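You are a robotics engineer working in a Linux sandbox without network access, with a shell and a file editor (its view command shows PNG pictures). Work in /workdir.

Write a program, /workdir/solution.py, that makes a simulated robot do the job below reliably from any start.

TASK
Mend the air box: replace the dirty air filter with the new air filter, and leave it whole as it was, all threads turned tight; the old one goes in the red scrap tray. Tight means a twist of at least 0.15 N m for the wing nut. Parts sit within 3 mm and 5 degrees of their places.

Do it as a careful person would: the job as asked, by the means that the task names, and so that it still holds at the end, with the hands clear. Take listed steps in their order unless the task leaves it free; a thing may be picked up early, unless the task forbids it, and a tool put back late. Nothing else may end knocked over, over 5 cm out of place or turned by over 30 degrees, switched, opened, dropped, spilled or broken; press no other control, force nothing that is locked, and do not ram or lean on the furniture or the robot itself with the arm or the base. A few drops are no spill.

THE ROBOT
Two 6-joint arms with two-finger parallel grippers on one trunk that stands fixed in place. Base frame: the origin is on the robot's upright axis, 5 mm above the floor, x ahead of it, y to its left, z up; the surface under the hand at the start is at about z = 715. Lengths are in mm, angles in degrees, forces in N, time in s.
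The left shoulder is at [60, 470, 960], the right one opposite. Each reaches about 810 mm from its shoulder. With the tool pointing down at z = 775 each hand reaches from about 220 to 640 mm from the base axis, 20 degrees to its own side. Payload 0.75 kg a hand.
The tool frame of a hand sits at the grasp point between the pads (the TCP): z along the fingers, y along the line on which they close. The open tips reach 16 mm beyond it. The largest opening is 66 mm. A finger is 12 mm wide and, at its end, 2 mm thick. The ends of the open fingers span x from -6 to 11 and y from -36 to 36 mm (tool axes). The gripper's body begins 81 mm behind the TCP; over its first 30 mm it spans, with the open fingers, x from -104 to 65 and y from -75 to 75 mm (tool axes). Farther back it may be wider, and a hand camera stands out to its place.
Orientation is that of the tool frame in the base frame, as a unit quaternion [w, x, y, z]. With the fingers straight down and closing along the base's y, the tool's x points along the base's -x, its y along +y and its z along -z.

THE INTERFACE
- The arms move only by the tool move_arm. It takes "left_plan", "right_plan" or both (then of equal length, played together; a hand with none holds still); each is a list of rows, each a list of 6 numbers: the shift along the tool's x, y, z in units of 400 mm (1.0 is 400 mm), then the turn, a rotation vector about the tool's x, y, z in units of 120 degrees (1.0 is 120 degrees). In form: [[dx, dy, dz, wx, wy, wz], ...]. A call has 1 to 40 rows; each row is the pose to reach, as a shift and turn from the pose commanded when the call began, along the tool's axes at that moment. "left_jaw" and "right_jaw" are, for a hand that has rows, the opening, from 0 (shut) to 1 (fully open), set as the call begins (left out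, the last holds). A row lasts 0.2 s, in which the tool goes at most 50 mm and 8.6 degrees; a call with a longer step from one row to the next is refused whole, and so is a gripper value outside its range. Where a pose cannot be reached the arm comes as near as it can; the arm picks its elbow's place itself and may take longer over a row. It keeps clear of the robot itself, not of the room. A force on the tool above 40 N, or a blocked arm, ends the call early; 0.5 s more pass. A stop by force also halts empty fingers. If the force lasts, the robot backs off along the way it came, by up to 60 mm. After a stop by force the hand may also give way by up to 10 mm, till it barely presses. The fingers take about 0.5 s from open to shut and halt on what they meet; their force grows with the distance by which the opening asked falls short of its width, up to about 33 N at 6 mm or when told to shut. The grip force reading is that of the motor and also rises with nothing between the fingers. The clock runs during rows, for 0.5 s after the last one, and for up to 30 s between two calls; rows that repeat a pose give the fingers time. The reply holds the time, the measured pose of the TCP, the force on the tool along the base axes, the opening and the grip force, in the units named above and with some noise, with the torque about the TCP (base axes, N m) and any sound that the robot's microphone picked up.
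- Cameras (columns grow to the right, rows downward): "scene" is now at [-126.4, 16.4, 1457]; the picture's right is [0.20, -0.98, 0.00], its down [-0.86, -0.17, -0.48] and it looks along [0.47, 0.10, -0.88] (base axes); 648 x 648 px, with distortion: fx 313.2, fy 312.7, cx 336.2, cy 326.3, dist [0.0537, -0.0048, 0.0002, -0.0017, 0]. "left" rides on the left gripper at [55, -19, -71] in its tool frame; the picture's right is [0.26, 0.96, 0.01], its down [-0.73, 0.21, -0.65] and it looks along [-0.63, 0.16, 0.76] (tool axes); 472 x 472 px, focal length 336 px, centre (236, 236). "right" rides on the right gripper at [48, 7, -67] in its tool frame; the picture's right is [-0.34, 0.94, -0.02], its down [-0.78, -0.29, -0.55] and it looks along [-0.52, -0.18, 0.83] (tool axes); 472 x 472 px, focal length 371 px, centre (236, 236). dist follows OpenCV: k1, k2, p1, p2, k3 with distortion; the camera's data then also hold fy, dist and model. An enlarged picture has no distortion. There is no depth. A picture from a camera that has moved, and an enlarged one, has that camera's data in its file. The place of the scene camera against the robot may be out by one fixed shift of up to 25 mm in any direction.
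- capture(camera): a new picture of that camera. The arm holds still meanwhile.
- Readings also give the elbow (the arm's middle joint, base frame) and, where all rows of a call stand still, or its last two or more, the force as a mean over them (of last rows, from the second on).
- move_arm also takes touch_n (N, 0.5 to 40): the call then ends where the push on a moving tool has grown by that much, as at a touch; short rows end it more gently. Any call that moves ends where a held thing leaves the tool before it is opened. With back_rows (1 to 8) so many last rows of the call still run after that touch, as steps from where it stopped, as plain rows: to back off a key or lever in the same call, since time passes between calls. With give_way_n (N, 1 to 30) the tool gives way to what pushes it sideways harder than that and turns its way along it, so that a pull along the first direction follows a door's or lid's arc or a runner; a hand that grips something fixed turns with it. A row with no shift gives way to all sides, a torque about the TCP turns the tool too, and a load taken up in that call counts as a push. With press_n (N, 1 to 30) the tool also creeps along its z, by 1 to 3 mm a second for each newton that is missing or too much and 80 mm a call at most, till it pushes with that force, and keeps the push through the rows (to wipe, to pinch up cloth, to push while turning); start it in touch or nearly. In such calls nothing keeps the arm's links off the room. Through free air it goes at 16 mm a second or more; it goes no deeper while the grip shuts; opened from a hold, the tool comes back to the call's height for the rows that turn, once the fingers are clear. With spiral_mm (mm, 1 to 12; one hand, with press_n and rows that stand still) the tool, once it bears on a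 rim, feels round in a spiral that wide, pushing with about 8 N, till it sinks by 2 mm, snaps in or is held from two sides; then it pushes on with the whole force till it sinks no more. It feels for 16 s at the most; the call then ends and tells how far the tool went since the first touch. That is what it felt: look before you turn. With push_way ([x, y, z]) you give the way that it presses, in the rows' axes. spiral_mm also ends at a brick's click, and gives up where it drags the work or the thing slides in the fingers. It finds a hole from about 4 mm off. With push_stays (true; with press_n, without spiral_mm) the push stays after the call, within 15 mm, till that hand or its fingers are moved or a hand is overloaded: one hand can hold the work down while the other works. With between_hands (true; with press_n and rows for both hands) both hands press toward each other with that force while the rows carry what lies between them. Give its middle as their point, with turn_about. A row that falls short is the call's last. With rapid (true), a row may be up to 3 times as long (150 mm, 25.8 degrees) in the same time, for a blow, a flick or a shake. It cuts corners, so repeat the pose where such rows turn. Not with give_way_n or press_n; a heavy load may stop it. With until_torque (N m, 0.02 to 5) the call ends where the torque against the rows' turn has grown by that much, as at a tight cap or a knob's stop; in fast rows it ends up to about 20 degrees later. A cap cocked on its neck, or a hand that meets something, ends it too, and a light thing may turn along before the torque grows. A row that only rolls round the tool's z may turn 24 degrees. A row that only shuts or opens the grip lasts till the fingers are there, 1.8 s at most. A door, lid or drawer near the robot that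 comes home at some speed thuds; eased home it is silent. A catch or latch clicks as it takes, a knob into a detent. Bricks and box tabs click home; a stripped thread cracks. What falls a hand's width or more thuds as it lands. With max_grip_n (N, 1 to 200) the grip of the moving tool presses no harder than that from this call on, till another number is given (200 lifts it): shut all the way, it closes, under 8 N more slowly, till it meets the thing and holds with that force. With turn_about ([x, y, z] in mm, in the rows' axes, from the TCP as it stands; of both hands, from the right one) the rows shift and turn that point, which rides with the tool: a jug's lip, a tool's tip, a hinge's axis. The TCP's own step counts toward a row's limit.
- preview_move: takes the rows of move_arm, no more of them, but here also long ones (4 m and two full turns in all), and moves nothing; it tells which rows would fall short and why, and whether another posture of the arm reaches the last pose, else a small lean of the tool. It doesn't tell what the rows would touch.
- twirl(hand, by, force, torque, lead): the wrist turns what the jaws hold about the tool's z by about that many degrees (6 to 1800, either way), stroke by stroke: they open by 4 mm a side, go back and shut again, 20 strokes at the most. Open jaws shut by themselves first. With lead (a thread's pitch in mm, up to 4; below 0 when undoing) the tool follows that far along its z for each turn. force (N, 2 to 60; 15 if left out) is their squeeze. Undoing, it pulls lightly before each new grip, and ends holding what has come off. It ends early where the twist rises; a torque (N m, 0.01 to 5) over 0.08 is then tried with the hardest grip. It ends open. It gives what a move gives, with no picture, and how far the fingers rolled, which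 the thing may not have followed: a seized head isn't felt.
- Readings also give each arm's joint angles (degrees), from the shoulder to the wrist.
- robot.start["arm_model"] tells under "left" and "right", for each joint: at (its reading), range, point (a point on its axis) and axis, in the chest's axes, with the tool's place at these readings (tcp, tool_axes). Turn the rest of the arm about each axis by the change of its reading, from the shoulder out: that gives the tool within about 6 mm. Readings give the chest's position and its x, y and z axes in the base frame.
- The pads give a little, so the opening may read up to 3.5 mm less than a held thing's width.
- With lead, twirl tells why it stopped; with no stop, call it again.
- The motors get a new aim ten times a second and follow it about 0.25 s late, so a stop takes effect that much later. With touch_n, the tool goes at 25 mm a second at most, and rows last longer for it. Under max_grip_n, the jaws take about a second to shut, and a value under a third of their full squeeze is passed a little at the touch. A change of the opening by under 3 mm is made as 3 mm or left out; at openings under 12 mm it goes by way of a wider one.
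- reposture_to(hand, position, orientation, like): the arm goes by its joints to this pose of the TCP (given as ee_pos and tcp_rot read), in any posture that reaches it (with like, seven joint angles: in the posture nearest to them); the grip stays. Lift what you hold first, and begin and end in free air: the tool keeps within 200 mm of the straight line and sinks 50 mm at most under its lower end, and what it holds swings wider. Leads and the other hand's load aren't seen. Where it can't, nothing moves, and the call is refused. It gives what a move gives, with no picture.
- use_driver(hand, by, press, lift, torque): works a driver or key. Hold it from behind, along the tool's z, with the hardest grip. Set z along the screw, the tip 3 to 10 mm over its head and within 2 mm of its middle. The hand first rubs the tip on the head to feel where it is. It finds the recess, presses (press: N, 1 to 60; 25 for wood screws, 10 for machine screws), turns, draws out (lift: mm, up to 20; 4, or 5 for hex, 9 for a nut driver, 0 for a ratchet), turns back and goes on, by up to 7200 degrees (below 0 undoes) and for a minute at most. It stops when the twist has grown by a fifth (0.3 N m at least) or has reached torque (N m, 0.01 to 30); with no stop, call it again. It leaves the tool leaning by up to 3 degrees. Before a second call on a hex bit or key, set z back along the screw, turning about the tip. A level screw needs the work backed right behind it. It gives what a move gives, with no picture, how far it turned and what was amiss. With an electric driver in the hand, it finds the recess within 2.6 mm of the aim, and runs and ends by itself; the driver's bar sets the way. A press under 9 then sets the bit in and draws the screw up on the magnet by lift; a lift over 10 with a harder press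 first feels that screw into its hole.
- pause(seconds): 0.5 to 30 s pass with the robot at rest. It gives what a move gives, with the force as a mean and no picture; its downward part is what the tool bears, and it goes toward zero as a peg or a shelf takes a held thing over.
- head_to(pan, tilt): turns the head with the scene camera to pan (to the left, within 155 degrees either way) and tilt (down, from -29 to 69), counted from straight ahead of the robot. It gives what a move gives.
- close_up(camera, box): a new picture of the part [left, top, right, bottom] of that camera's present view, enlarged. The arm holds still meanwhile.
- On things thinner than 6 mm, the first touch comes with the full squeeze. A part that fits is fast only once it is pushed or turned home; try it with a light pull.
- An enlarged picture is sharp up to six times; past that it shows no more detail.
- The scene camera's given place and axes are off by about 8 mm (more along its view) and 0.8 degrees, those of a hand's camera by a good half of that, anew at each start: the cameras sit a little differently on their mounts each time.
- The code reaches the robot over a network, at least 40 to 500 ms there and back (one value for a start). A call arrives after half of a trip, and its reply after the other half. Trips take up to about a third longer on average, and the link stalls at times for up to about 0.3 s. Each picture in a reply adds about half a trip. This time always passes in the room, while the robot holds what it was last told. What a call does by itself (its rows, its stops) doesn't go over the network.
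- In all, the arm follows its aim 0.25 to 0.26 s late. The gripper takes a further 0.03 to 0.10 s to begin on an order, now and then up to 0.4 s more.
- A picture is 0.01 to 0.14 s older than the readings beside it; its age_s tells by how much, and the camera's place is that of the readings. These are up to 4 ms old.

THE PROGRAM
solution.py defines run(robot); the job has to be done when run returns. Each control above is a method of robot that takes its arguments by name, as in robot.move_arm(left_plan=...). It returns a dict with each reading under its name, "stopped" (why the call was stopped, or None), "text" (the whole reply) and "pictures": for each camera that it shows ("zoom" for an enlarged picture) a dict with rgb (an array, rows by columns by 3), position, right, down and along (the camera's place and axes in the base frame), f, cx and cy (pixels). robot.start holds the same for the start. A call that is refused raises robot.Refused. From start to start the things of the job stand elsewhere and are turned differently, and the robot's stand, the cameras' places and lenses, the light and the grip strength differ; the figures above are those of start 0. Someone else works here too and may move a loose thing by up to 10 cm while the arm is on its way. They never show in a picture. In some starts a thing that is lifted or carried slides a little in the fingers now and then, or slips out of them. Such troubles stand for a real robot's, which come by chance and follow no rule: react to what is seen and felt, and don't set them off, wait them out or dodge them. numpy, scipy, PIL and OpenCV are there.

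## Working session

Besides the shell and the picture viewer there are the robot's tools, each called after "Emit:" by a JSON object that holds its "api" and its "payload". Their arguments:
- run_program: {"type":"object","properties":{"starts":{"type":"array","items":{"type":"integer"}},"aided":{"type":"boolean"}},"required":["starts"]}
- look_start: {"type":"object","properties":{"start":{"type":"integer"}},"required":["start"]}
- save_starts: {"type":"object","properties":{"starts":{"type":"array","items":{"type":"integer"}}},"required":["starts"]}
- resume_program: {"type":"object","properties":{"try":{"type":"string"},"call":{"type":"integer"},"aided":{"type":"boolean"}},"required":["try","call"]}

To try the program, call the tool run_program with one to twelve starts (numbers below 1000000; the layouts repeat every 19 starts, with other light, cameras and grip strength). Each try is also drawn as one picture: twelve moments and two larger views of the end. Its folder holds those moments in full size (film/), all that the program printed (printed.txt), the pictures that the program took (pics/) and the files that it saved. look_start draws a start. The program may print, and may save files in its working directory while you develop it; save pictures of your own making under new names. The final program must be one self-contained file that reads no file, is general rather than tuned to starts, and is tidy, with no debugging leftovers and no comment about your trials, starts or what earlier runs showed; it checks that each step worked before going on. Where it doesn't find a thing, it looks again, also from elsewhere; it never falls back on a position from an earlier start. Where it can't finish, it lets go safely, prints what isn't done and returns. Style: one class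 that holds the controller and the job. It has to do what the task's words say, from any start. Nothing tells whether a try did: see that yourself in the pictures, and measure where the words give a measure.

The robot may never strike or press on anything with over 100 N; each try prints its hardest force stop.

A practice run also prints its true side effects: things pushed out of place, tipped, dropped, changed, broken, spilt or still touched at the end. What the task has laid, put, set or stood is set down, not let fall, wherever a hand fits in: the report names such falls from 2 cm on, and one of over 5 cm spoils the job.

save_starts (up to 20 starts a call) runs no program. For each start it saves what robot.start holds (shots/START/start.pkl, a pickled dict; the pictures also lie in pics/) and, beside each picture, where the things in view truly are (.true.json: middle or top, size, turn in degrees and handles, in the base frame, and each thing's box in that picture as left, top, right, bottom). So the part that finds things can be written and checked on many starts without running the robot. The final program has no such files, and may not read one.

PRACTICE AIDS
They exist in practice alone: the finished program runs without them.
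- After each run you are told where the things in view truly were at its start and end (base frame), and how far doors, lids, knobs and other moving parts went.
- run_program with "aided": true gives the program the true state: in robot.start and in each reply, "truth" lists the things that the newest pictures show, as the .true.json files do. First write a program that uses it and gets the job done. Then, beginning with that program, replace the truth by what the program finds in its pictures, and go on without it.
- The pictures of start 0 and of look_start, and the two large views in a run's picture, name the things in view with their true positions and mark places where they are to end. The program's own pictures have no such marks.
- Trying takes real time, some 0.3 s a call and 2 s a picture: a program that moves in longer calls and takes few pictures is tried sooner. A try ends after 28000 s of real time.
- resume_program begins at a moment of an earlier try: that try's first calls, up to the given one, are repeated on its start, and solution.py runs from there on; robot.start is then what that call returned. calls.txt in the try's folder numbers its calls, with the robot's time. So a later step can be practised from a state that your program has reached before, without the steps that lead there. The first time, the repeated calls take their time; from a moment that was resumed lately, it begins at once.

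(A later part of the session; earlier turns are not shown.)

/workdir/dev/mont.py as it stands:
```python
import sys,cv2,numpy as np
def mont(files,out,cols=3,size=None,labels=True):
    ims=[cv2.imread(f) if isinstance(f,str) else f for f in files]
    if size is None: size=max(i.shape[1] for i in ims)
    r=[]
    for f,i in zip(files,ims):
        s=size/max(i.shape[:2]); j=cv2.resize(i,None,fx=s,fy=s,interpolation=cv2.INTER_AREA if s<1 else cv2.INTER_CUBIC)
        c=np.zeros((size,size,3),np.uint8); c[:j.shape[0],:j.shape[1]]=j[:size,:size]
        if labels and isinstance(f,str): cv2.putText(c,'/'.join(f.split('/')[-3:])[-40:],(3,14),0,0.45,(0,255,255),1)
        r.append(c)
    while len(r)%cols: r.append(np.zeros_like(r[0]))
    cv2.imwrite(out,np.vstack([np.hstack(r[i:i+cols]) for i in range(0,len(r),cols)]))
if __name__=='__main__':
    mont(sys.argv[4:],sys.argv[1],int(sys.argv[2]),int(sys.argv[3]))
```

View /workdir/dev/m1.png

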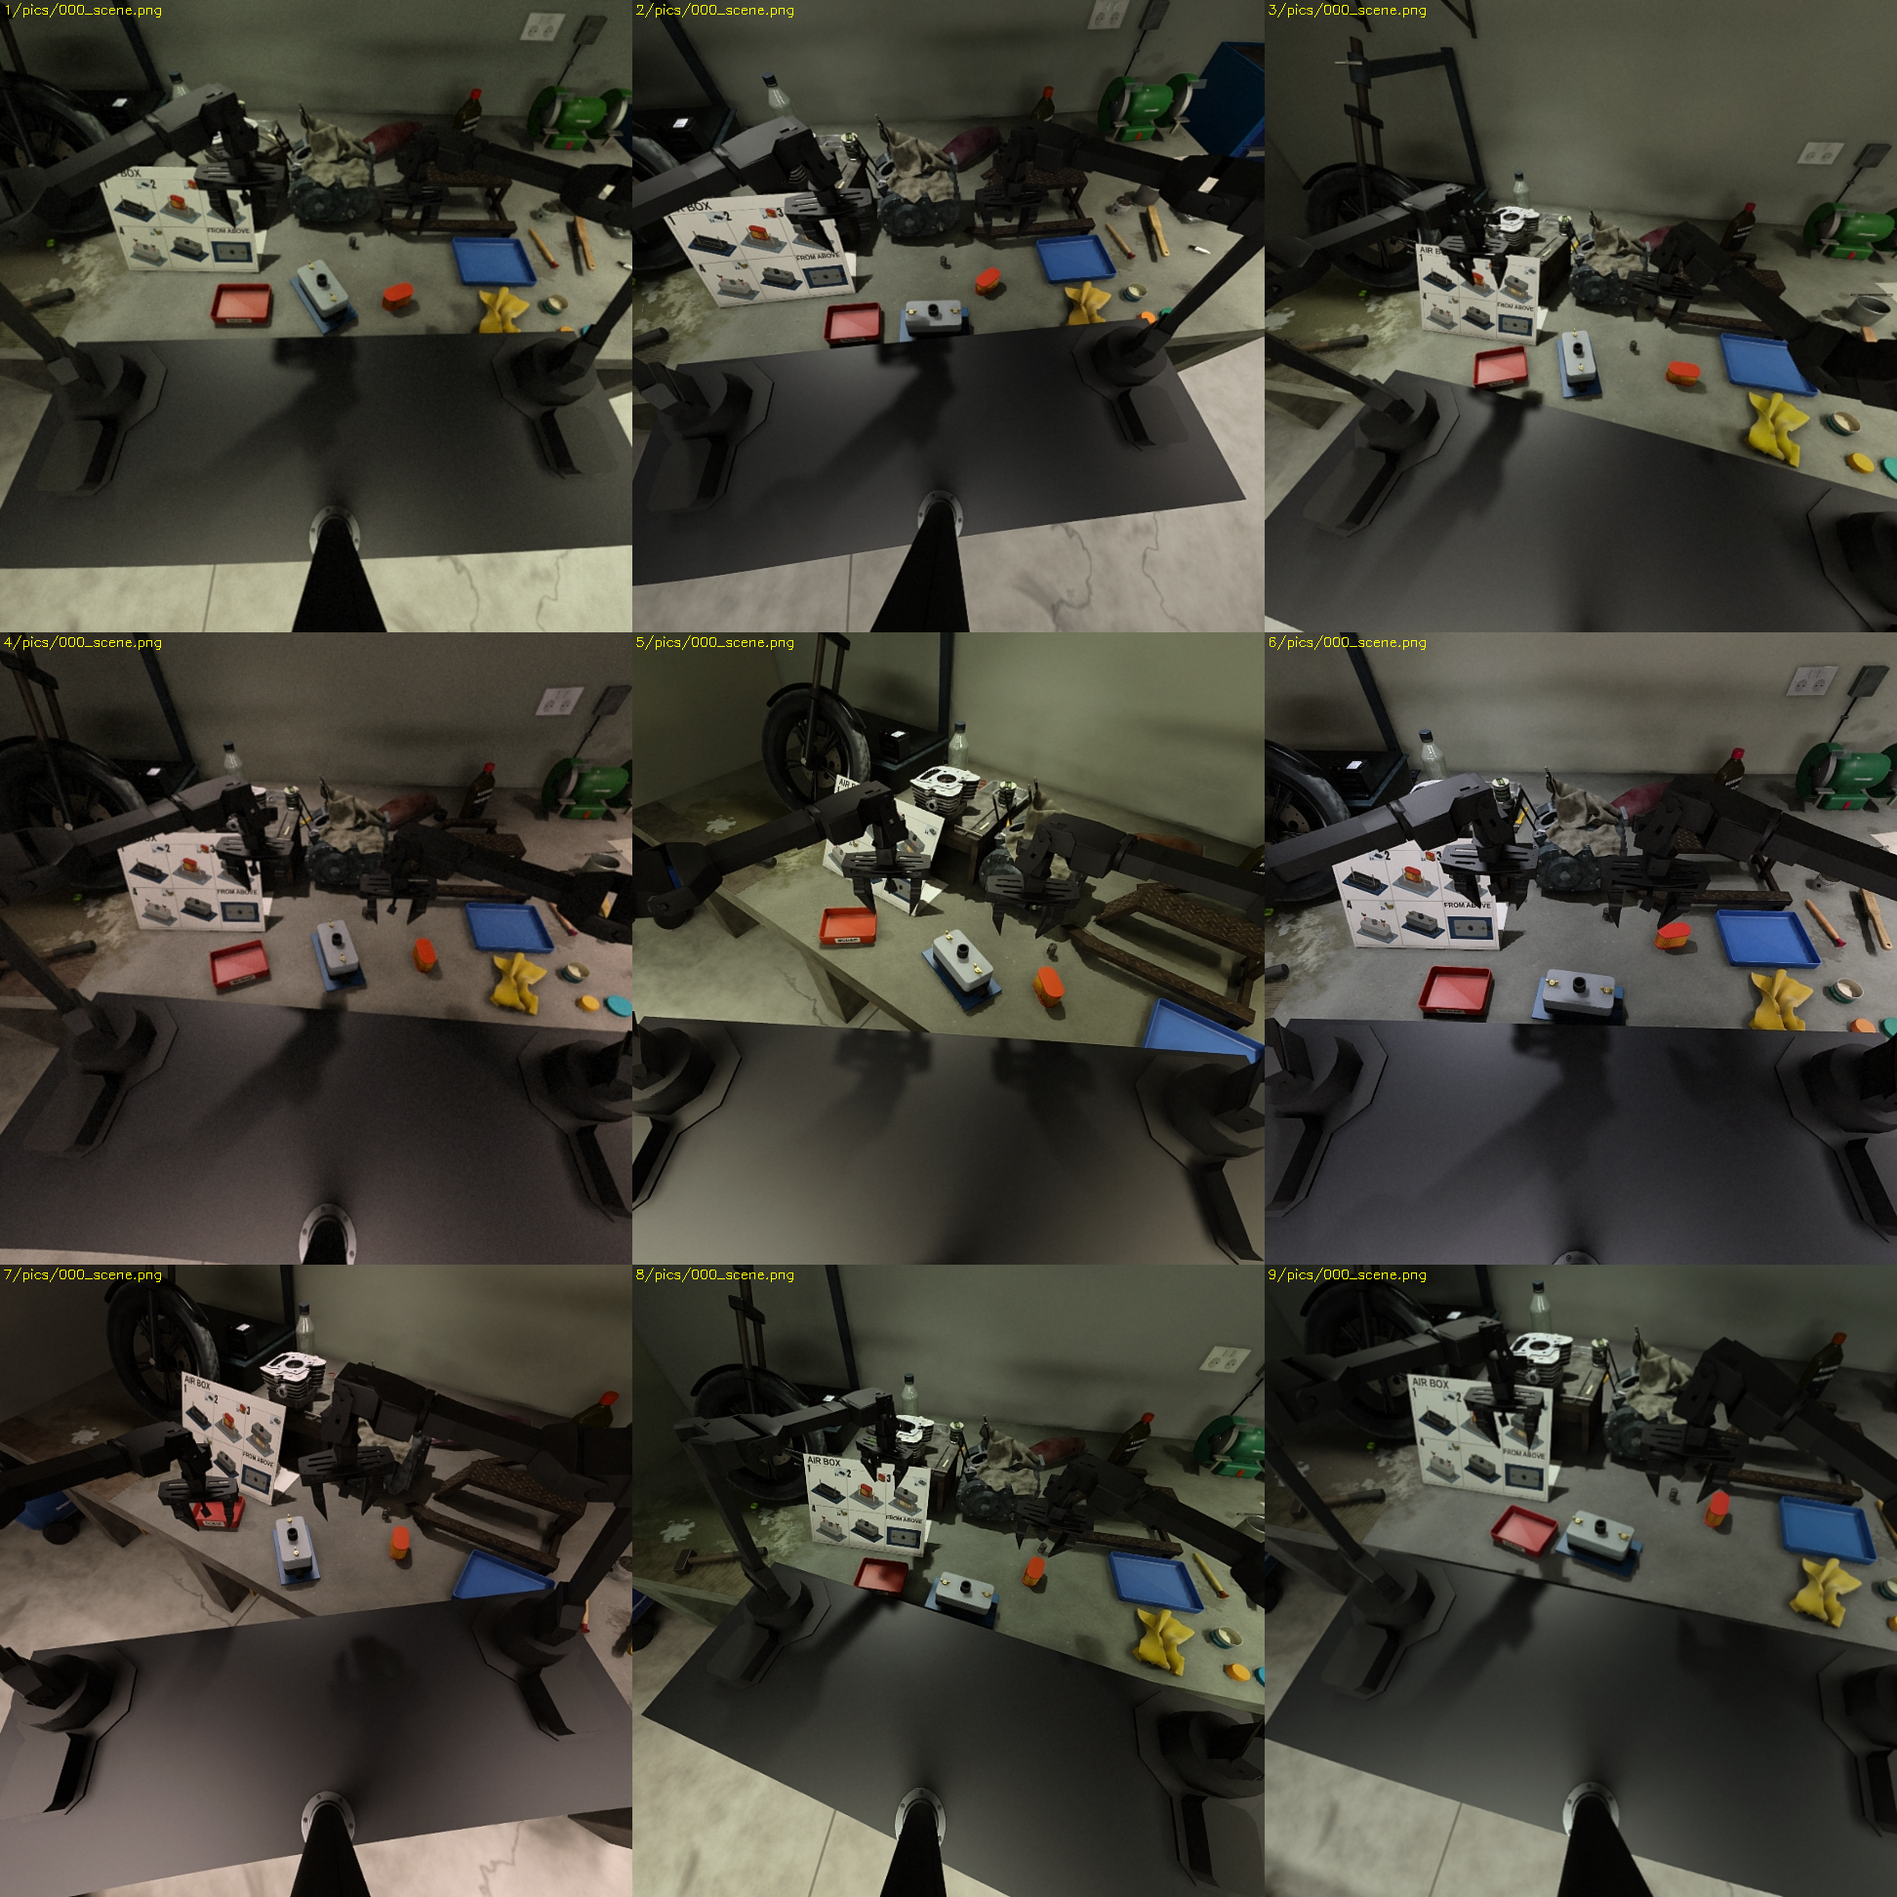

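View /workdir/dev/m2.png

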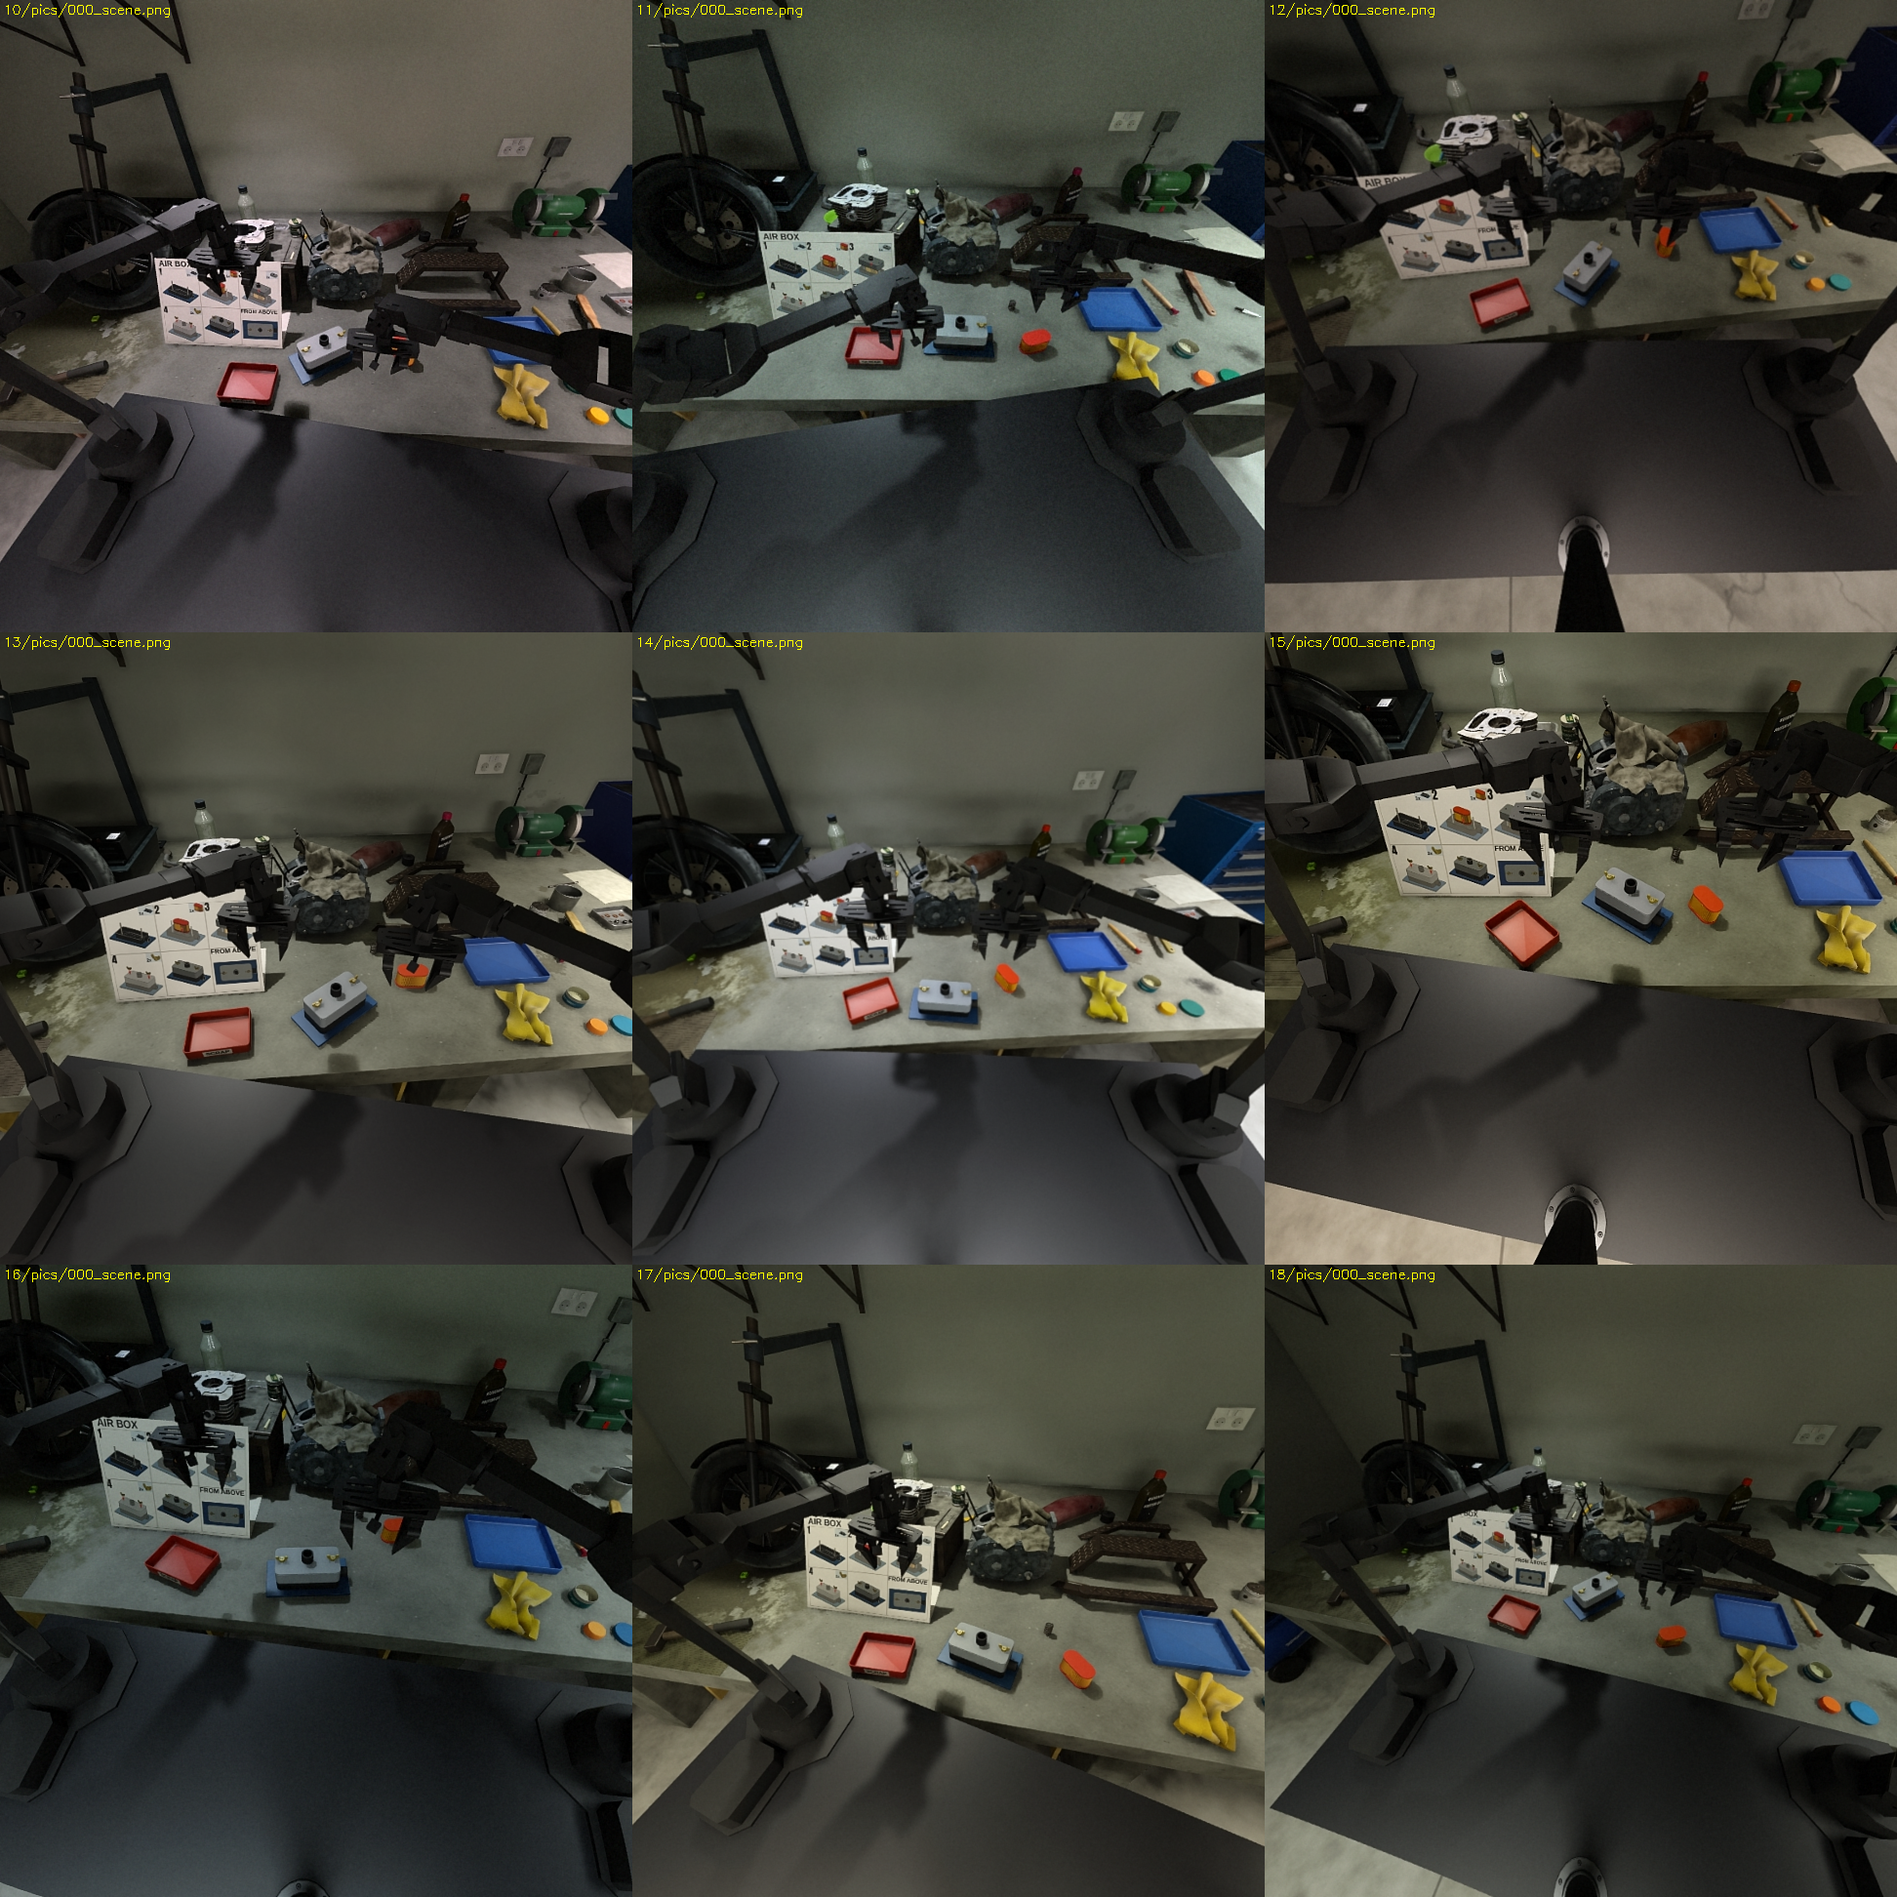

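```bash
cd /workdir && cat > dev/lib0.py <<'E'
import numpy as np, cv2, pickle
from scipy.spatial.transform import Rotation as Rot
np.set_printoptions(precision=2,suppress=True,linewidth=200)
def down(yaw):
    return Rot.from_euler('z',yaw,degrees=True).as_matrix()@np.diag([-1.,1,-1])
class B:
    def __init__(s,robot):
        s.r=robot; s.s=dict(robot.start); s.n=0
    def call(s,name,**k):
        o=getattr(s.r,name)(**k); s.s.update(o); s.o=o; return o
    def pos(s,h): return np.array(s.s[h+'_ee_pos'])
    def rot(s,h):
        q=s.s[h+'_tcp_rot']; return Rot.from_quat(list(q[1:])+[q[0]]).as_matrix()
    def rel(s,h,d,w=(0,0,0),jaw=None,step=40,hold=0,astep=8,**k):
        R=s.rot(h); d=R.T@np.array(d,float); w=R.T@np.array(w,float)
        n=int(max(1,np.ceil(np.linalg.norm(d)/step),np.ceil(np.linalg.norm(w)/astep)))
        rows=[[*(d*(i+1)/n/400),*(w*(i+1)/n/120)] for i in range(n)]
        rows+= [rows[-1]]*hold
        a={h+'_plan':[[float(x) for x in r] for r in rows]}
        if jaw is not None: a[h+'_jaw']=jaw
        return s.call('move_arm',**a,**k)
    def go(s,h,p,R=None,**k):
        w=(0,0,0) if R is None else Rot.from_matrix(R@s.rot(h).T).as_rotvec(degrees=True)
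        return s.rel(h,np.array(p)-s.pos(h),w,**k)
    def show(s,h,tag=''):
        e=Rot.from_matrix(s.rot(h)@np.diag([-1.,1,-1])).as_euler('zyx',degrees=True)
        print(tag,'t',s.s['time'],s.pos(h),e,'F',s.s[h+'_wrist_force'],'T',s.s[h+'_ft_torque'],'o',s.s[h+'_opening'],s.s[h+'_finger_force'],'q',s.s[h+'_joint angles'],s.o.get('stopped'))
    def snap(s,cam,tag,box=None):
        o=s.call('capture',camera=cam) if box is None else s.call('close_up',camera=cam,box=box)
        p=list(o['pictures'].values())[0] if box is not None else o['pictures'][cam]
        cv2.imwrite(f'{s.n:02d}_{tag}.png',p['rgb'][...,::-1])
        pickle.dump(dict(pic=p,state={k:v for k,v in s.s.items() if k!='pictures'}),open(f'{s.n:02d}_{tag}.pkl','wb'))
        s.n+=1
        return p
    def truth(s,name):
        t=s.s['truth']; t=t['things'] if isinstance(t,dict) else t
        return [x for x in t if x['name']==name]
E
cat dev/lib0.py > solution.py; cat >> solution.py <<'E'
def run(robot):
    b=B(robot)
    print(robot.start.get('truth'))
    o=b.go('left',[300,250,1150],down(0)); print(o['text']); print(o.keys(), o['pictures'].keys())
    b.show('left')
    b.go('left',[300,250,1150],down(0)); b.show('left')
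    p=b.snap('scene','leaf',[145,115,315,285]); print({k:(v if k!='rgb' else v.shape) for k,v in p.items()}); print(b.o['text'])
    b.snap('scene','box',[326,253,434,361])
    b.snap('scene','fil',[411,243,519,351])
    b.go('right',[295,-50,900],down(39)); b.show('right')
    b.go('right',[295,-50,900],down(39)); b.show('right')
    b.snap('right','r1'); print(b.o['text'])
    b.go('right',[295,-50,850],down(39)); b.show('right')
    b.snap('right','r2')
    p=b.snap('right','r2z',[136,136,336,336]); print({k:(v if k!='rgb' else v.shape) for k,v in p.items()})
    b.snap('scene','hand',[326,233,464,371])
    b.rel('right',[0,0,0],jaw=0,hold=3); b.show('right')
    b.snap('right','r3')
    o=b.call('preview_move',right_plan=[[-1,0,0,0,0,0],[0,0,0,0,0,1.4]]); print(o)
E
```

```text
(no output)
```

Emit:
{"api": "run_program", "payload": {"starts": [0], "aided": true}}

```text
start 0: the program ran to its end; ended at 9 s after 15 calls; force stops 0; side effects: none; picture: runs/002_start0/film.png
truly, at the start (base frame, mm): black air box middle [345.0, -10.0, 760.0], turned -141.0 degrees; new air filter middle [418.0, -227.0, 743.0], turned -90.0 degrees; grey air box cover middle [345.0, -10.0, 788.0], turned -141.0 degrees; wing nut middle [395.0, 31.0, 803.0], turned -141.0 degrees; wing nut middle [295.0, -50.0, 803.0], turned -141.0 degrees; scrap top [348.0, 317.0, 719.0], turned -90.0 degrees; red scrap tray middle [348.0, 317.0, 732.0], turned -90.0 degrees; valve spring middle [544.0, -195.0, 734.0], turned -125.0 degrees; small rag middle [750.0, -111.0, 893.0], its own corners [[689.0, -80.0, 885.0], [710.0, -154.0, 872.0], [810.0, -141.0, 904.0], [792.0, -62.0, 896.0]], 79% lying open; T-handle scraper middle [823.0, 211.0, 909.0], turned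 -171.0 degrees
truly, at the end (base frame, mm): black air box middle [345.0, -10.0, 760.0], turned -141.0 degrees; new air filter middle [418.0, -227.0, 743.0], turned -90.0 degrees; grey air box cover middle [345.0, -10.0, 788.0], turned -141.0 degrees; wing nut middle [395.0, 31.0, 803.0], turned -141.0 degrees; wing nut middle [295.0, -50.0, 803.0], turned -141.0 degrees; scrap top [348.0, 317.0, 719.0], turned -90.0 degrees; valve spring middle [544.0, -195.0, 734.0], turned -125.0 degrees; red scrap tray middle [348.0, 317.0, 732.0], turned -90.0 degrees
), 'along': array([ 0.47,  0.1 , -0.88]), 'f': 1218.8, 'cx': 727.5, 'cy': 805.6, 'age_s': 0.04, 'rgb': (648, 648, 3)}
3.89 times; it has an f, cx and cy of its own
 t 4.8 [297.3 -50.  910.5] [38.29 -0.68  0.84] F [1.6, 3.3, 3.4] T [-0.24, 0.06, -0.01] o 66.0 0.1 q [60.6, 27.6, 0.0, 79.5, -0.1, 71.8, 22.2] None
 t 5.6 [294.6 -50.4 897.7] [39.15  0.03 -0.25] F [-1.9, -3.8, 2.2] T [-0.01, -0.06, -0.01] o 66.0 0.0 q [60.8, 29.0, 0.0, 79.6, -0.1, 71.7, 21.7] None
taken
 t 6.7 [295.2 -48.7 850.4] [39.26 -0.08 -0.22] F [1.7, 3.0, 4.6] T [-0.18, 0.06, -0.02] o 66.0 0.0 q [60.9, 32.8, 0.0, 82.8, -0.1, 64.6, 21.7] None
{'position': array([253.1, -74.2, 917.6]), 'right': array([-0.33,  0.94,  0.01]), 'down': array([0.79, 0.27, 0.55]), 'along': array([ 0.52,  0.19, -0.83]), 'f': 875.4, 'cx': 236.0, 'cy': 236.0, 'age_s': 0.032, 'rgb': (472, 472, 3)}
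 t 9.1 [293.9 -49.  847.9] [39.52  0.11 -0.04] F [2.6, 4.3, 3.8] T [-0.19, 0.21, -0.01] o 0.0 25.7 q [60.9, 32.9, 0.0, 83.3, 0.1, 64.0, 21.3] None
{'stopped': None, 'text': 'right hand would fall short: row 1, 2 (row 1: joint 2 at its end (1 is at the shoulder); short by 275.0 mm and 0.0 degrees; another posture of the arm reaches the last pose)', 'right hand would fall short': 'row 1, 2 (row 1: joint 2 at its end (1 is at the shoulder); short by 275.0 mm and 0.0 degrees; another posture of the arm reaches the last pose)', 'truth': [{'name': 'black air box', 'centre': [345.0, -10.0, 760.0], 'size': [220.0, 120.0, 91.0], 'yaw': -141.0, 'tilt': 0, 'foot_top_z': [715.0, 806.0]}, {'name': 'new air filter', 'centre': [418.0, -227.0, 743.0], 'size': [91.0, 47.0, 56.0], 'yaw': -90.0, 'tilt': 0, 'foot_top_z': [715.0, 771.0]}, {'name': 'grey air box cover', 'centre': [345.0, -10.0, 788.0], 'size': [164.0, 86.0, 66.0], 'yaw': -141.0, 'tilt': 0, 'foot_top_z': [755.0, 821.0]}, {'name': 'wing nut', 'centre': [395.0, 31.0, 803.0], 'size': [31.0, 14.0, 17.0], 'yaw': -141.0, 'tilt': 0, 'foot_top_z': [795.0, 812.0]}, {'name': 'wing nut', 'centre': [295.0, -50.0, 803.0], 'size': [31.0, 14.0, 17.0], 'yaw': -141.0, 'tilt': 0, 'foot_top_z': [795.0, 812.0]}, {'name': 'scrap', 'top': [348.0, 317.0, 719.0], 'size': [154.0, 114.0], 'yaw': -90.0}, {'name': 'valve spring', 'centre': [544.0, -195.0, 734.0], 'size': [24.0, 24.0, 38.0], 'yaw': -125.0, 'tilt': 0, 'foot_top_z': [715.0, 753.0]}, {'name': 'red scrap tray', 'centre': [348.0, 317.0, 732.0], 'size': [160.0, 120.0, 35.0], 'yaw': -90.0, 'tilt': 0, 'foot_top_z': [715.0, 750.0]}], 'pictures': {}}
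```

```bash
cd /workdir; ls runs/002_start0 runs/002_start0/*/; tail -n +2 runs/002_start0/printed.txt | head -32 | cut -c1-600; cat runs/002_start0/calls.txt | cut -c1-200; cd runs/002_start0; python3 ../../dev/mont.py ../../dev/m1.png 4 480 0*.png
```

```text
runs/002_start0:
00_leaf.pkl
00_leaf.png
01_box.pkl
01_box.png
02_fil.pkl
02_fil.png
03_r1.pkl
03_r1.png
04_r2.pkl
04_r2.png
05_r2z.pkl
05_r2z.png
06_hand.pkl
06_hand.png
07_r3.pkl
07_r3.png
calls.txt
film
film.png
pics
printed.txt
solution.py

runs/002_start0/film/:
00_0s.png
01_0s.png
02_0s.png
03_6s.png
04_6s.png
05_6s.png
06_6s.png
07_6s.png
08_6s.png
09_9s.png
10_9s.png
11_9s.png

runs/002_start0/pics/:
000_left.json
000_left.png
000_right.json
000_right.png
000_scene.json
000_scene.png
003_zoom.json
003_zoom.png
004_zoom.json
004_zoom.png
005_zoom.json
005_zoom.png
009_right.json
009_right.png
011_right.json
011_right.png
012_zoom.json
012_zoom.png
013_zoom.json
013_zoom.png
015_right.json
015_right.png
time: 1.8
left_ee_pos: [301.9, 248.9, 1141.1]
left_tcp_rot: [-0.009, -0.003, 1.0, 0.005]
left_wrist_force: [-0.7, -0.4, -7.9]
left_ft_torque: [-0.15, -0.27, 0.02]
left_opening: 66.0
left_finger_force: 0.0
left_joint angles: [42.2, -3.3, 0.0, 78.2, 0.3, 106.3, 42.5]
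left_elbow: [91.0, 441.9, 1263.0]
right_ee_pos: [337.8, -105.4, 1047.2]
right_tcp_rot: [-0.004, -0.001, 1.0, -0.006]
right_wrist_force: [-0.6, -0.6, -0.1]
right_ft_torque: [-0.07, -0.05, 0.02]
right_opening: 66.0
right_finger_force: 0.0
right_joint angles: [52.7, 20.9, 0.0, 63.8, 0.0, 96.2, 52.5]
right_elbow: [159.1, -341.1, 1218.9]
left joints allow a turn about the tool's z of: [210.0, -130.0]
chest position: [0.1, 0.1, 960.0]
chest axes: [[1.0, 0.0, 0.0], [0.0, 1.0, 0.0], [0.0, 0.0, 1.0]]
head pan, tilt: [11.5, 61.3]
dict_keys(['stopped', 'text', 'time', 'left_ee_pos', 'left_tcp_rot', 'left_wrist_force', 'left_ft_torque', 'left_opening', 'left_finger_force', 'left_joint angles', 'left_elbow', 'right_ee_pos', 'right_tcp_rot', 'right_wrist_force', 'right_ft_torque', 'right_opening', 'right_finger_force', 'right_joint angles', 'right_elbow', "left joints allow a turn about the tool's z of", 'chest position', 'chest axes', 'head pan, tilt', 'truth', 'pictures']) dict_keys([])
 t 1.8 [ 301.9  248.9 1141.1] [0.34 1.03 0.57] F [-0.7, -0.4, -7.9] T [-0.15, -0.27, 0.02] o 66.0 0.0 q [42.2, -3.3, 0.0, 78.2, 0.3, 106.3, 42.5] None
 t 2.6 [ 300.3  251.6 1150.6] [-0.    0.11  0.23] F [-0.7, 0.9, -7.6] T [-0.26, -0.19, 0.02] o 66.0 0.1 q [42.3, -4.0, 0.0, 77.1, 0.0, 107.1, 42.3] None
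{'position': array([-126.4,   16.4, 1457. ]), 'right': array([ 0.2 , -0.98,  0.  ]), 'down': array([-0.86, -0.17, -0.48]), 'along': array([ 0.47,  0.1 , -0.88]), 'f': 1218.8, 'cx': 727.5, 'cy': 805.6, 'age_s': 0.04, 'rgb': (648, 648, 3)}
3.89 times; it has an f, cx and cy of its own
 t 4.8 [297.3 -50.  910.5] [38.29 -0.68  0.84] F [1.6, 3.3, 3.4] T [-0.24, 0.06, -0.01] o 66.0 0.1 q [60.6, 27.6, 0.0, 79.5, -0.1, 71.8, 22.2] None
 t 5.6 [294.6 -50.4 897.7] [39.15  0.03 -0.25] F [-1.9, -3.8, 2.2] T [-0.01, -0.06, -0.01] o 66.0 0.0 q [60.8, 29.0, 0.0, 79.6, -0.1, 71.7, 21.7] None
taken
 t 6.7 [295.2 -48.7 850.4] [39.26 -0.08 -0.22] F [1.7, 3.0, 4.6] T [-0.18, 0.06, -0.02] o 66.0 0.0 q [60.9, 32.8, 0.0, 82.8, -0.1, 64.6, 21.7] None
{'position': array([253.1, -74.2, 917.6]), 'right': array([-0.33,  0.94,  0.01]), 'down': array([0.79, 0.27, 0.55]), 'along': array([ 0.52,  0.19, -0.83]), 'f': 875.4, 'cx': 236.0, 'cy': 236.0, 'age_s': 0.032, 'rgb': (472, 472, 3)}
 t 9.1 [293.9 -49.  847.9] [39.52  0.11 -0.04] F [2.6, 4.3, 3.8] T [-0.19, 0.21, -0.01] o 0.0 25.7 q [60.9, 32.9, 0.0, 83.3, 0.1, 64.0, 21.3] None
1 1.8 s move_arm
2 2.6 s move_arm
3 2.7 s close_up
4 2.9 s close_up
5 3.1 s close_up
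6 4.8 s move_arm
7 5.6 s move_arm
8 5.7 s capture
9 6.7 s move_arm
10 6.8 s capture
11 7.0 s close_up
12 7.2 s close_up
13 9.1 s move_arm
14 9.2 s capture
15 9.3 s preview_move
```

View /workdir/dev/m1.png

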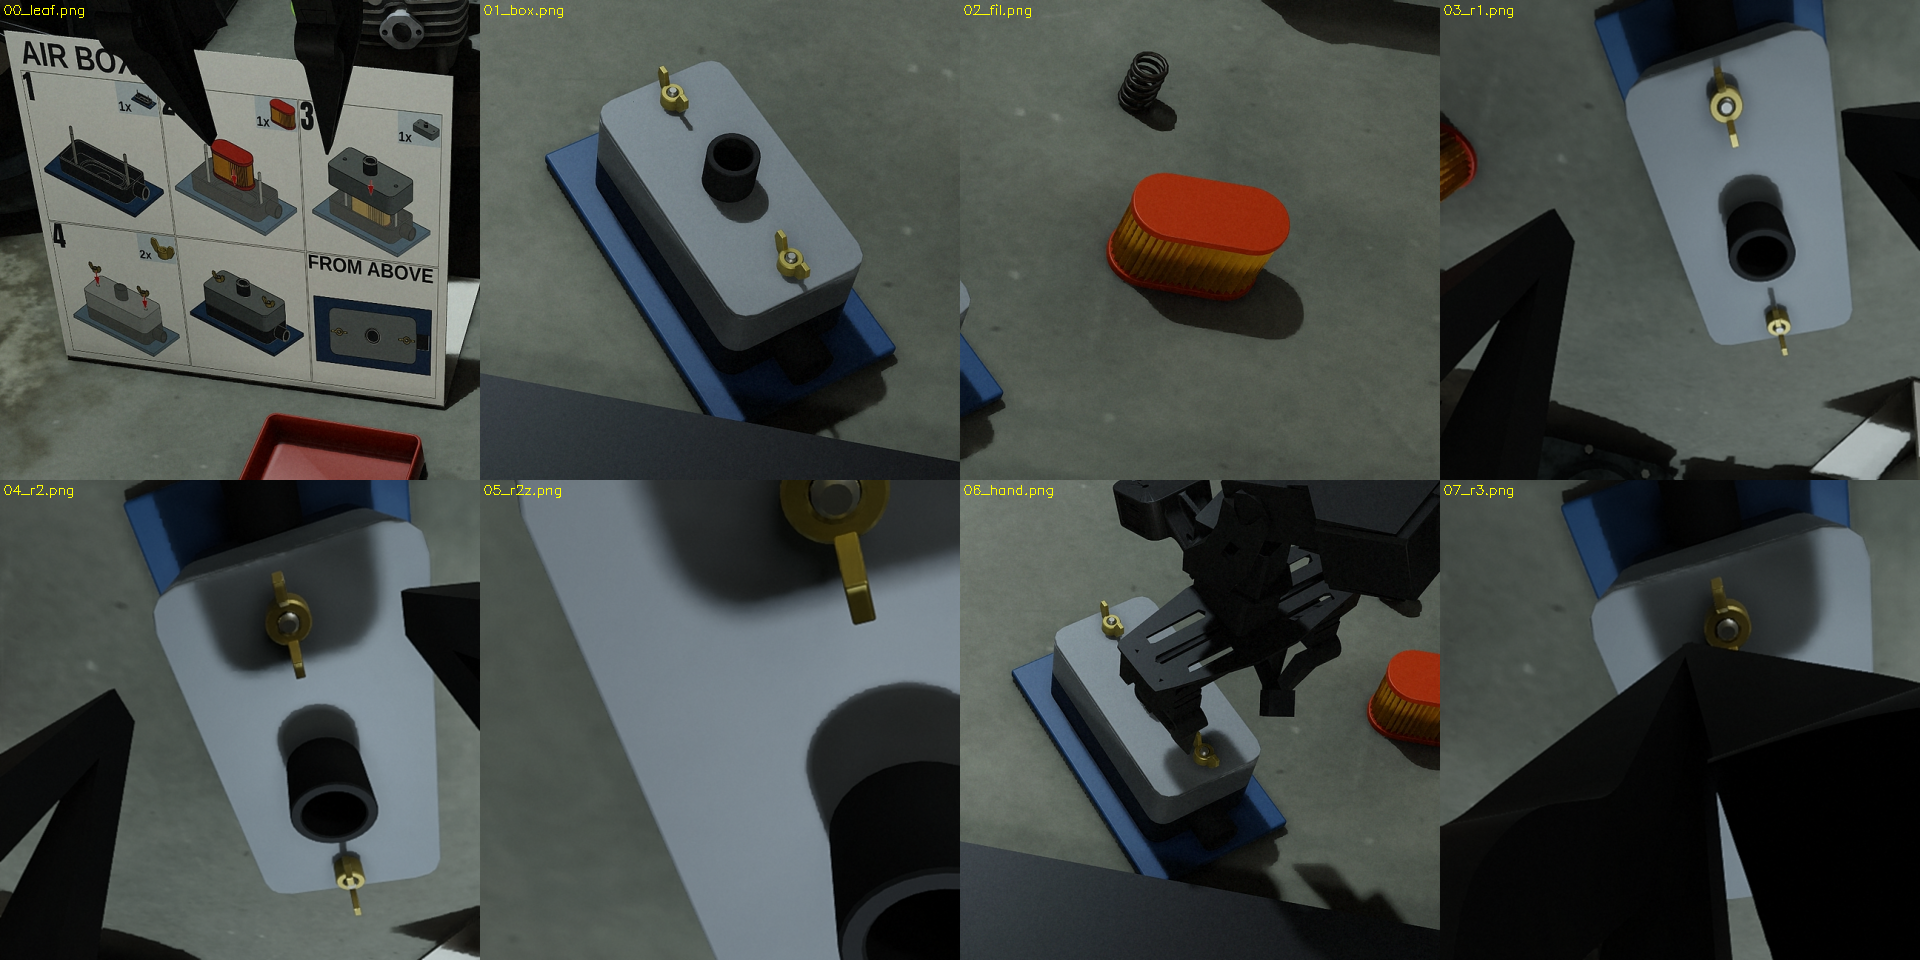

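Emit:
{"api": "save_starts", "payload": {"starts": [19,20,21,22,23,24,25,26,27,28,29,30,31,32,33,34,35,36,37,56]}}

```text
shots/19: start.pkl, pics/000_scene.true.json, pics/000_right.true.json, pics/000_left.true.json
shots/20: start.pkl, pics/000_scene.true.json, pics/000_right.true.json, pics/000_left.true.json
shots/21: start.pkl, pics/000_scene.true.json, pics/000_right.true.json, pics/000_left.true.json
shots/22: start.pkl, pics/000_scene.true.json, pics/000_right.true.json, pics/000_left.true.json
shots/23: start.pkl, pics/000_scene.true.json, pics/000_right.true.json, pics/000_left.true.json
shots/24: start.pkl, pics/000_scene.true.json, pics/000_right.true.json, pics/000_left.true.json
shots/25: start.pkl, pics/000_scene.true.json, pics/000_right.true.json, pics/000_left.true.json
shots/26: start.pkl, pics/000_scene.true.json, pics/000_right.true.json, pics/000_left.true.json
shots/27: start.pkl, pics/000_scene.true.json, pics/000_right.true.json, pics/000_left.true.json
shots/28: start.pkl, pics/000_scene.true.json, pics/000_right.true.json, pics/000_left.true.json
shots/29: start.pkl, pics/000_scene.true.json, pics/000_right.true.json, pics/000_left.true.json
shots/30: start.pkl, pics/000_scene.true.json, pics/000_right.true.json, pics/000_left.true.json
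shots/31: start.pkl, pics/000_scene.true.json, pics/000_right.true.json, pics/000_left.true.json
shots/32: start.pkl, pics/000_scene.true.json, pics/000_right.true.json, pics/000_left.true.json
shots/33: start.pkl, pics/000_scene.true.json, pics/000_right.true.json, pics/000_left.true.json
shots/34: start.pkl, pics/000_scene.true.json, pics/000_right.true.json, pics/000_left.true.json
shots/35: start.pkl, pics/000_scene.true.json, pics/000_right.true.json, pics/000_left.true.json
shots/36: start.pkl, pics/000_scene.true.json, pics/000_right.true.json, pics/000_left.true.json
shots/37: start.pkl, pics/000_scene.true.json, pics/000_right.true.json, pics/000_left.true.json
shots/56: start.pkl, pics/000_scene.true.json, pics/000_right.true.json, pics/000_left.true.json
```

```bash
cd /workdir; python3 -c "
import json,numpy as np,pickle
L=np.array([60,470]);Rr=np.array([60,-470])
def dd(p): return '%3d/%3d'%(np.linalg.norm(p[:2]-L),np.linalg.norm(p[:2]-Rr))
for k in range(19):
  for s in (k,k+19)+((56,) if k==18 else ()):
    d={t['name']:t for t in json.load(open(f'shots/{s}/pics/000_scene.true.json'))['things']}
    b=d['black air box'];c=np.array(b['centre']);y=np.radians(b['yaw']);u=np.array([np.cos(y),np.sin(y),0])
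    f=np.array(d['new air filter']['centre']);t=np.array(d['red scrap tray']['centre'])
    print(s,c[:2],b['yaw'],b['foot_top_z'][0],'box',dd(c),'n+',dd(c+64*u),'n-',dd(c-64*u),'fil',f[:2],d['new air filter']['yaw'],dd(f),'tray',t[:2],dd(t))
"
```

```text
0 [345. -10.] -141.0 715.0 box 558/541 n+ 570/481 n- 552/601 fil [ 418. -227.] -90.0 783/432 tray [348. 317.] 326/838
19 [345. -10.] -141.0 718.0 box 558/541 n+ 570/481 n- 552/601 fil [ 418. -227.] -90.0 783/432 tray [348. 317.] 326/838
1 [361.  21.] -152.0 723.0 box 540/575 n+ 537/521 n- 550/631 fil [ 344. -201.] 112.0 728/391 tray [340. 258.] 351/779
20 [361.  21.] -152.0 724.0 box 540/575 n+ 537/521 n- 550/631 fil [ 344. -201.] 112.0 728/391 tray [340. 258.] 351/779
2 [277. -25.] -94.0 723.0 box 540/495 n+ 597/436 n- 484/554 fil [ 411. -217.] 124.0 771/432 tray [306. 224.] 347/736
21 [277. -25.] -94.0 720.0 box 540/495 n+ 597/436 n- 484/554 fil [ 411. -217.] 124.0 771/432 tray [306. 224.] 347/736
3 [385. 147.] -157.0 715.0 box 458/697 n+ 438/649 n- 485/748 fil [ 422. -179.] -84.0 743/464 tray [309. 381.] 264/886
22 [385. 147.] -157.0 713.0 box 458/697 n+ 438/649 n- 485/748 fil [ 422. -179.] -84.0 743/464 tray [309. 381.] 264/886
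4 [404.  36.] -160.0 721.0 box 553/611 n+ 537/561 n- 577/664 fil [ 416. -225.] 11.0 780/432 tray [347. 324.] 322/844
23 [404.  36.] -160.0 717.0 box 553/611 n+ 537/561 n- 577/664 fil [ 416. -225.] 11.0 780/432 tray [347. 324.] 322/844
5 [418. -56.] -145.0 715.0 box 636/547 n+ 640/485 n- 638/609 fil [ 367. -282.] 12.0 812/359 tray [554. 280.] 529/898Traceback (most recent call last):
  File "<string>", line 9, in <module>
    f=np.array(d['new air filter']['centre']);t=np.array(d['red scrap tray']['centre'])
                                                         ~^^^^^^^^^^^^^^^^^^
KeyError: 'red scrap tray'
```

```bash
cd /workdir; python3 -c "
import json,numpy as np,pickle
L=np.array([60,470]);Rr=np.array([60,-470])
def dd(p): return '%3d/%3d'%(np.linalg.norm(p[:2]-L),np.linalg.norm(p[:2]-Rr))
def get(s):
    d={}
    for c in ('scene','left','right'):
        d.update({t['name']:t for t in json.load(open(f'shots/{s}/pics/000_{c}.true.json'))['things']})
    return d
for s in range(19):
    d=get(s); e=get(s+19)
    same=all(d[n]['centre'][:2]==e[n]['centre'][:2] for n in ('black air box','new air filter','red scrap tray') if n in e)
    b=d['black air box'];c=np.array(b['centre']);y=np.radians(b['yaw']);u=np.array([np.cos(y),np.sin(y),0])
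    f=np.array(d['new air filter']['centre']);t=np.array(d['red scrap tray']['centre'])
    print(s,same,c[:2],b['yaw'],b['foot_top_z'][0],'box',dd(c),'n+',dd(c+64*u),'n-',dd(c-64*u),'fil',f[:2],d['new air filter']['yaw'],dd(f),'tray',t[:2],dd(t))
"
```

```text
0 True [345. -10.] -141.0 715.0 box 558/541 n+ 570/481 n- 552/601 fil [ 418. -227.] -90.0 783/432 tray [348. 317.] 326/838
1 True [361.  21.] -152.0 723.0 box 540/575 n+ 537/521 n- 550/631 fil [ 344. -201.] 112.0 728/391 tray [340. 258.] 351/779
2 True [277. -25.] -94.0 723.0 box 540/495 n+ 597/436 n- 484/554 fil [ 411. -217.] 124.0 771/432 tray [306. 224.] 347/736
3 True [385. 147.] -157.0 715.0 box 458/697 n+ 438/649 n- 485/748 fil [ 422. -179.] -84.0 743/464 tray [309. 381.] 264/886
4 True [404.  36.] -160.0 721.0 box 553/611 n+ 537/561 n- 577/664 fil [ 416. -225.] 11.0 780/432 tray [347. 324.] 322/844
5 True [418. -56.] -145.0 715.0 box 636/547 n+ 640/485 n- 638/609 fil [ 367. -282.] 12.0 812/359 tray [554. 280.] 529/898
6 True [286.  -2.] -97.0 717.0 box 523/519 n+ 578/459 n- 470/580 fil [ 489. -265.] -78.0 851/475 tray [307. 310.] 294/818
7 False [461.  10.] -176.0 716.0 box 610/625 n+ 573/582 n- 650/671 fil [ 437. -312.] -14.0 868/408 tray [671. 255.] 647/948
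8 True [294.  41.] -90.0 717.0 box 488/562 n+ 545/504 n- 433/620 fil [ 468. -157.] 173.0 748/514 tray [288. 320.] 272/822
9 True [382. 104.] -101.0 716.0 box 487/658 n+ 529/597 n- 451/719 fil [ 574. -206.] -7.0 849/577 tray [382. 321.] 354/854
10 True [442. 124.] -52.0 714.0 box 515/706 n+ 578/687 n- 452/729 fil [ 489. -132.] 36.0 739/546 tray [304. 337.] 277/843
11 True [ 432. -178.] -102.0 722.0 box 747/472 n+ 795/425 n- 700/523 fil [ 372. -407.] 97.0 930/318 tray [442.  89.] 539/677
12 True [472. -32.] -36.0 713.0 box 649/601 n+ 711/612 n- 587/596 fil [ 598. -306.] -180.0 944/562 tray [364. 243.] 379/775
13 False [454.  52.] -42.0 728.0 box 574/654 n+ 638/651 n- 510/662 fil [ 596. -162.] 98.0 828/618 tray [332. 341.] 301/855
14 False [383.  -7.] -93.0 729.0 box 576/564 n+ 628/511 n- 526/619 fil [ 486. -223.] 29.0 813/492 tray [389. 236.] 403/778
15 False [461. -17.] -118.0 721.0 box 630/604 n+ 658/542 n- 609/667 fil [ 487. -219.] 39.0 810/495 tray [332. 237.] 358/757
16 True [429.  88.] -79.0 718.0 box 531/668 n+ 585/624 n- 478/716 fil [ 618. -152.] -78.0 835/642 tray [421. 428.] 363/967
17 True [415. 191.] -93.0 715.0 box 451/750 n+ 491/692 n- 417/808 fil [462. -64.] -128.0 668/571 tray [316. 448.] 256/953
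18 True [526. 115.] -42.0 716.0 box 585/747 n+ 649/746 n- 522/754 fil [ 401. -171.] 116.0 726/453 tray [367. 386.] 318/909
```

```bash
cd /workdir && python3 -c "
import json,numpy as np,pickle
def get(s):
    d={}
    for c in ('scene','left','right'):
        d.update({t['name']:t for t in json.load(open(f'shots/{s}/pics/000_{c}.true.json'))['things']})
    return d
for s in (7,13,14,15):
    d=get(s); e=get(s+19)
    print(s,[(d[n]['centre'][:2],e[n]['centre'][:2]) for n in ('black air box','new air filter','red scrap tray','valve spring') if n in e and n in d])
"
python3 - <<'E'
import cv2,numpy as np
a=cv2.imread('/workdir/runs/002_start0/00_leaf.png')
c1=cv2.resize(a[150:310,50:230],None,fx=4,fy=4,interpolation=cv2.INTER_CUBIC)
c1=(255*(c1/255.)**0.55).astype(np.uint8)
b=cv2.imread('/workdir/runs/002_start0/01_box.png')[:640]
b=(255*(b/255.)**0.55).astype(np.uint8)
cv2.imwrite('/workdir/dev/m1.png',np.hstack([c1,b]))
E
```

```text
7 [([461.0, 10.0], [461.0, 10.0]), ([437.0, -312.0], [437.0, -313.0])]
13 [([454.0, 52.0], [454.0, 52.0]), ([596.0, -162.0], [595.0, -163.0]), ([332.0, 341.0], [332.0, 340.0])]
14 [([383.0, -7.0], [284.0, -16.0]), ([486.0, -223.0], [386.0, -232.0]), ([389.0, 236.0], [289.0, 227.0]), ([660.0, -128.0], [560.0, -137.0])]
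15 [([461.0, -17.0], [420.0, -75.0]), ([487.0, -219.0], [446.0, -277.0]), ([332.0, 237.0], [291.0, 180.0]), ([676.0, -139.0], [635.0, -197.0])]
```

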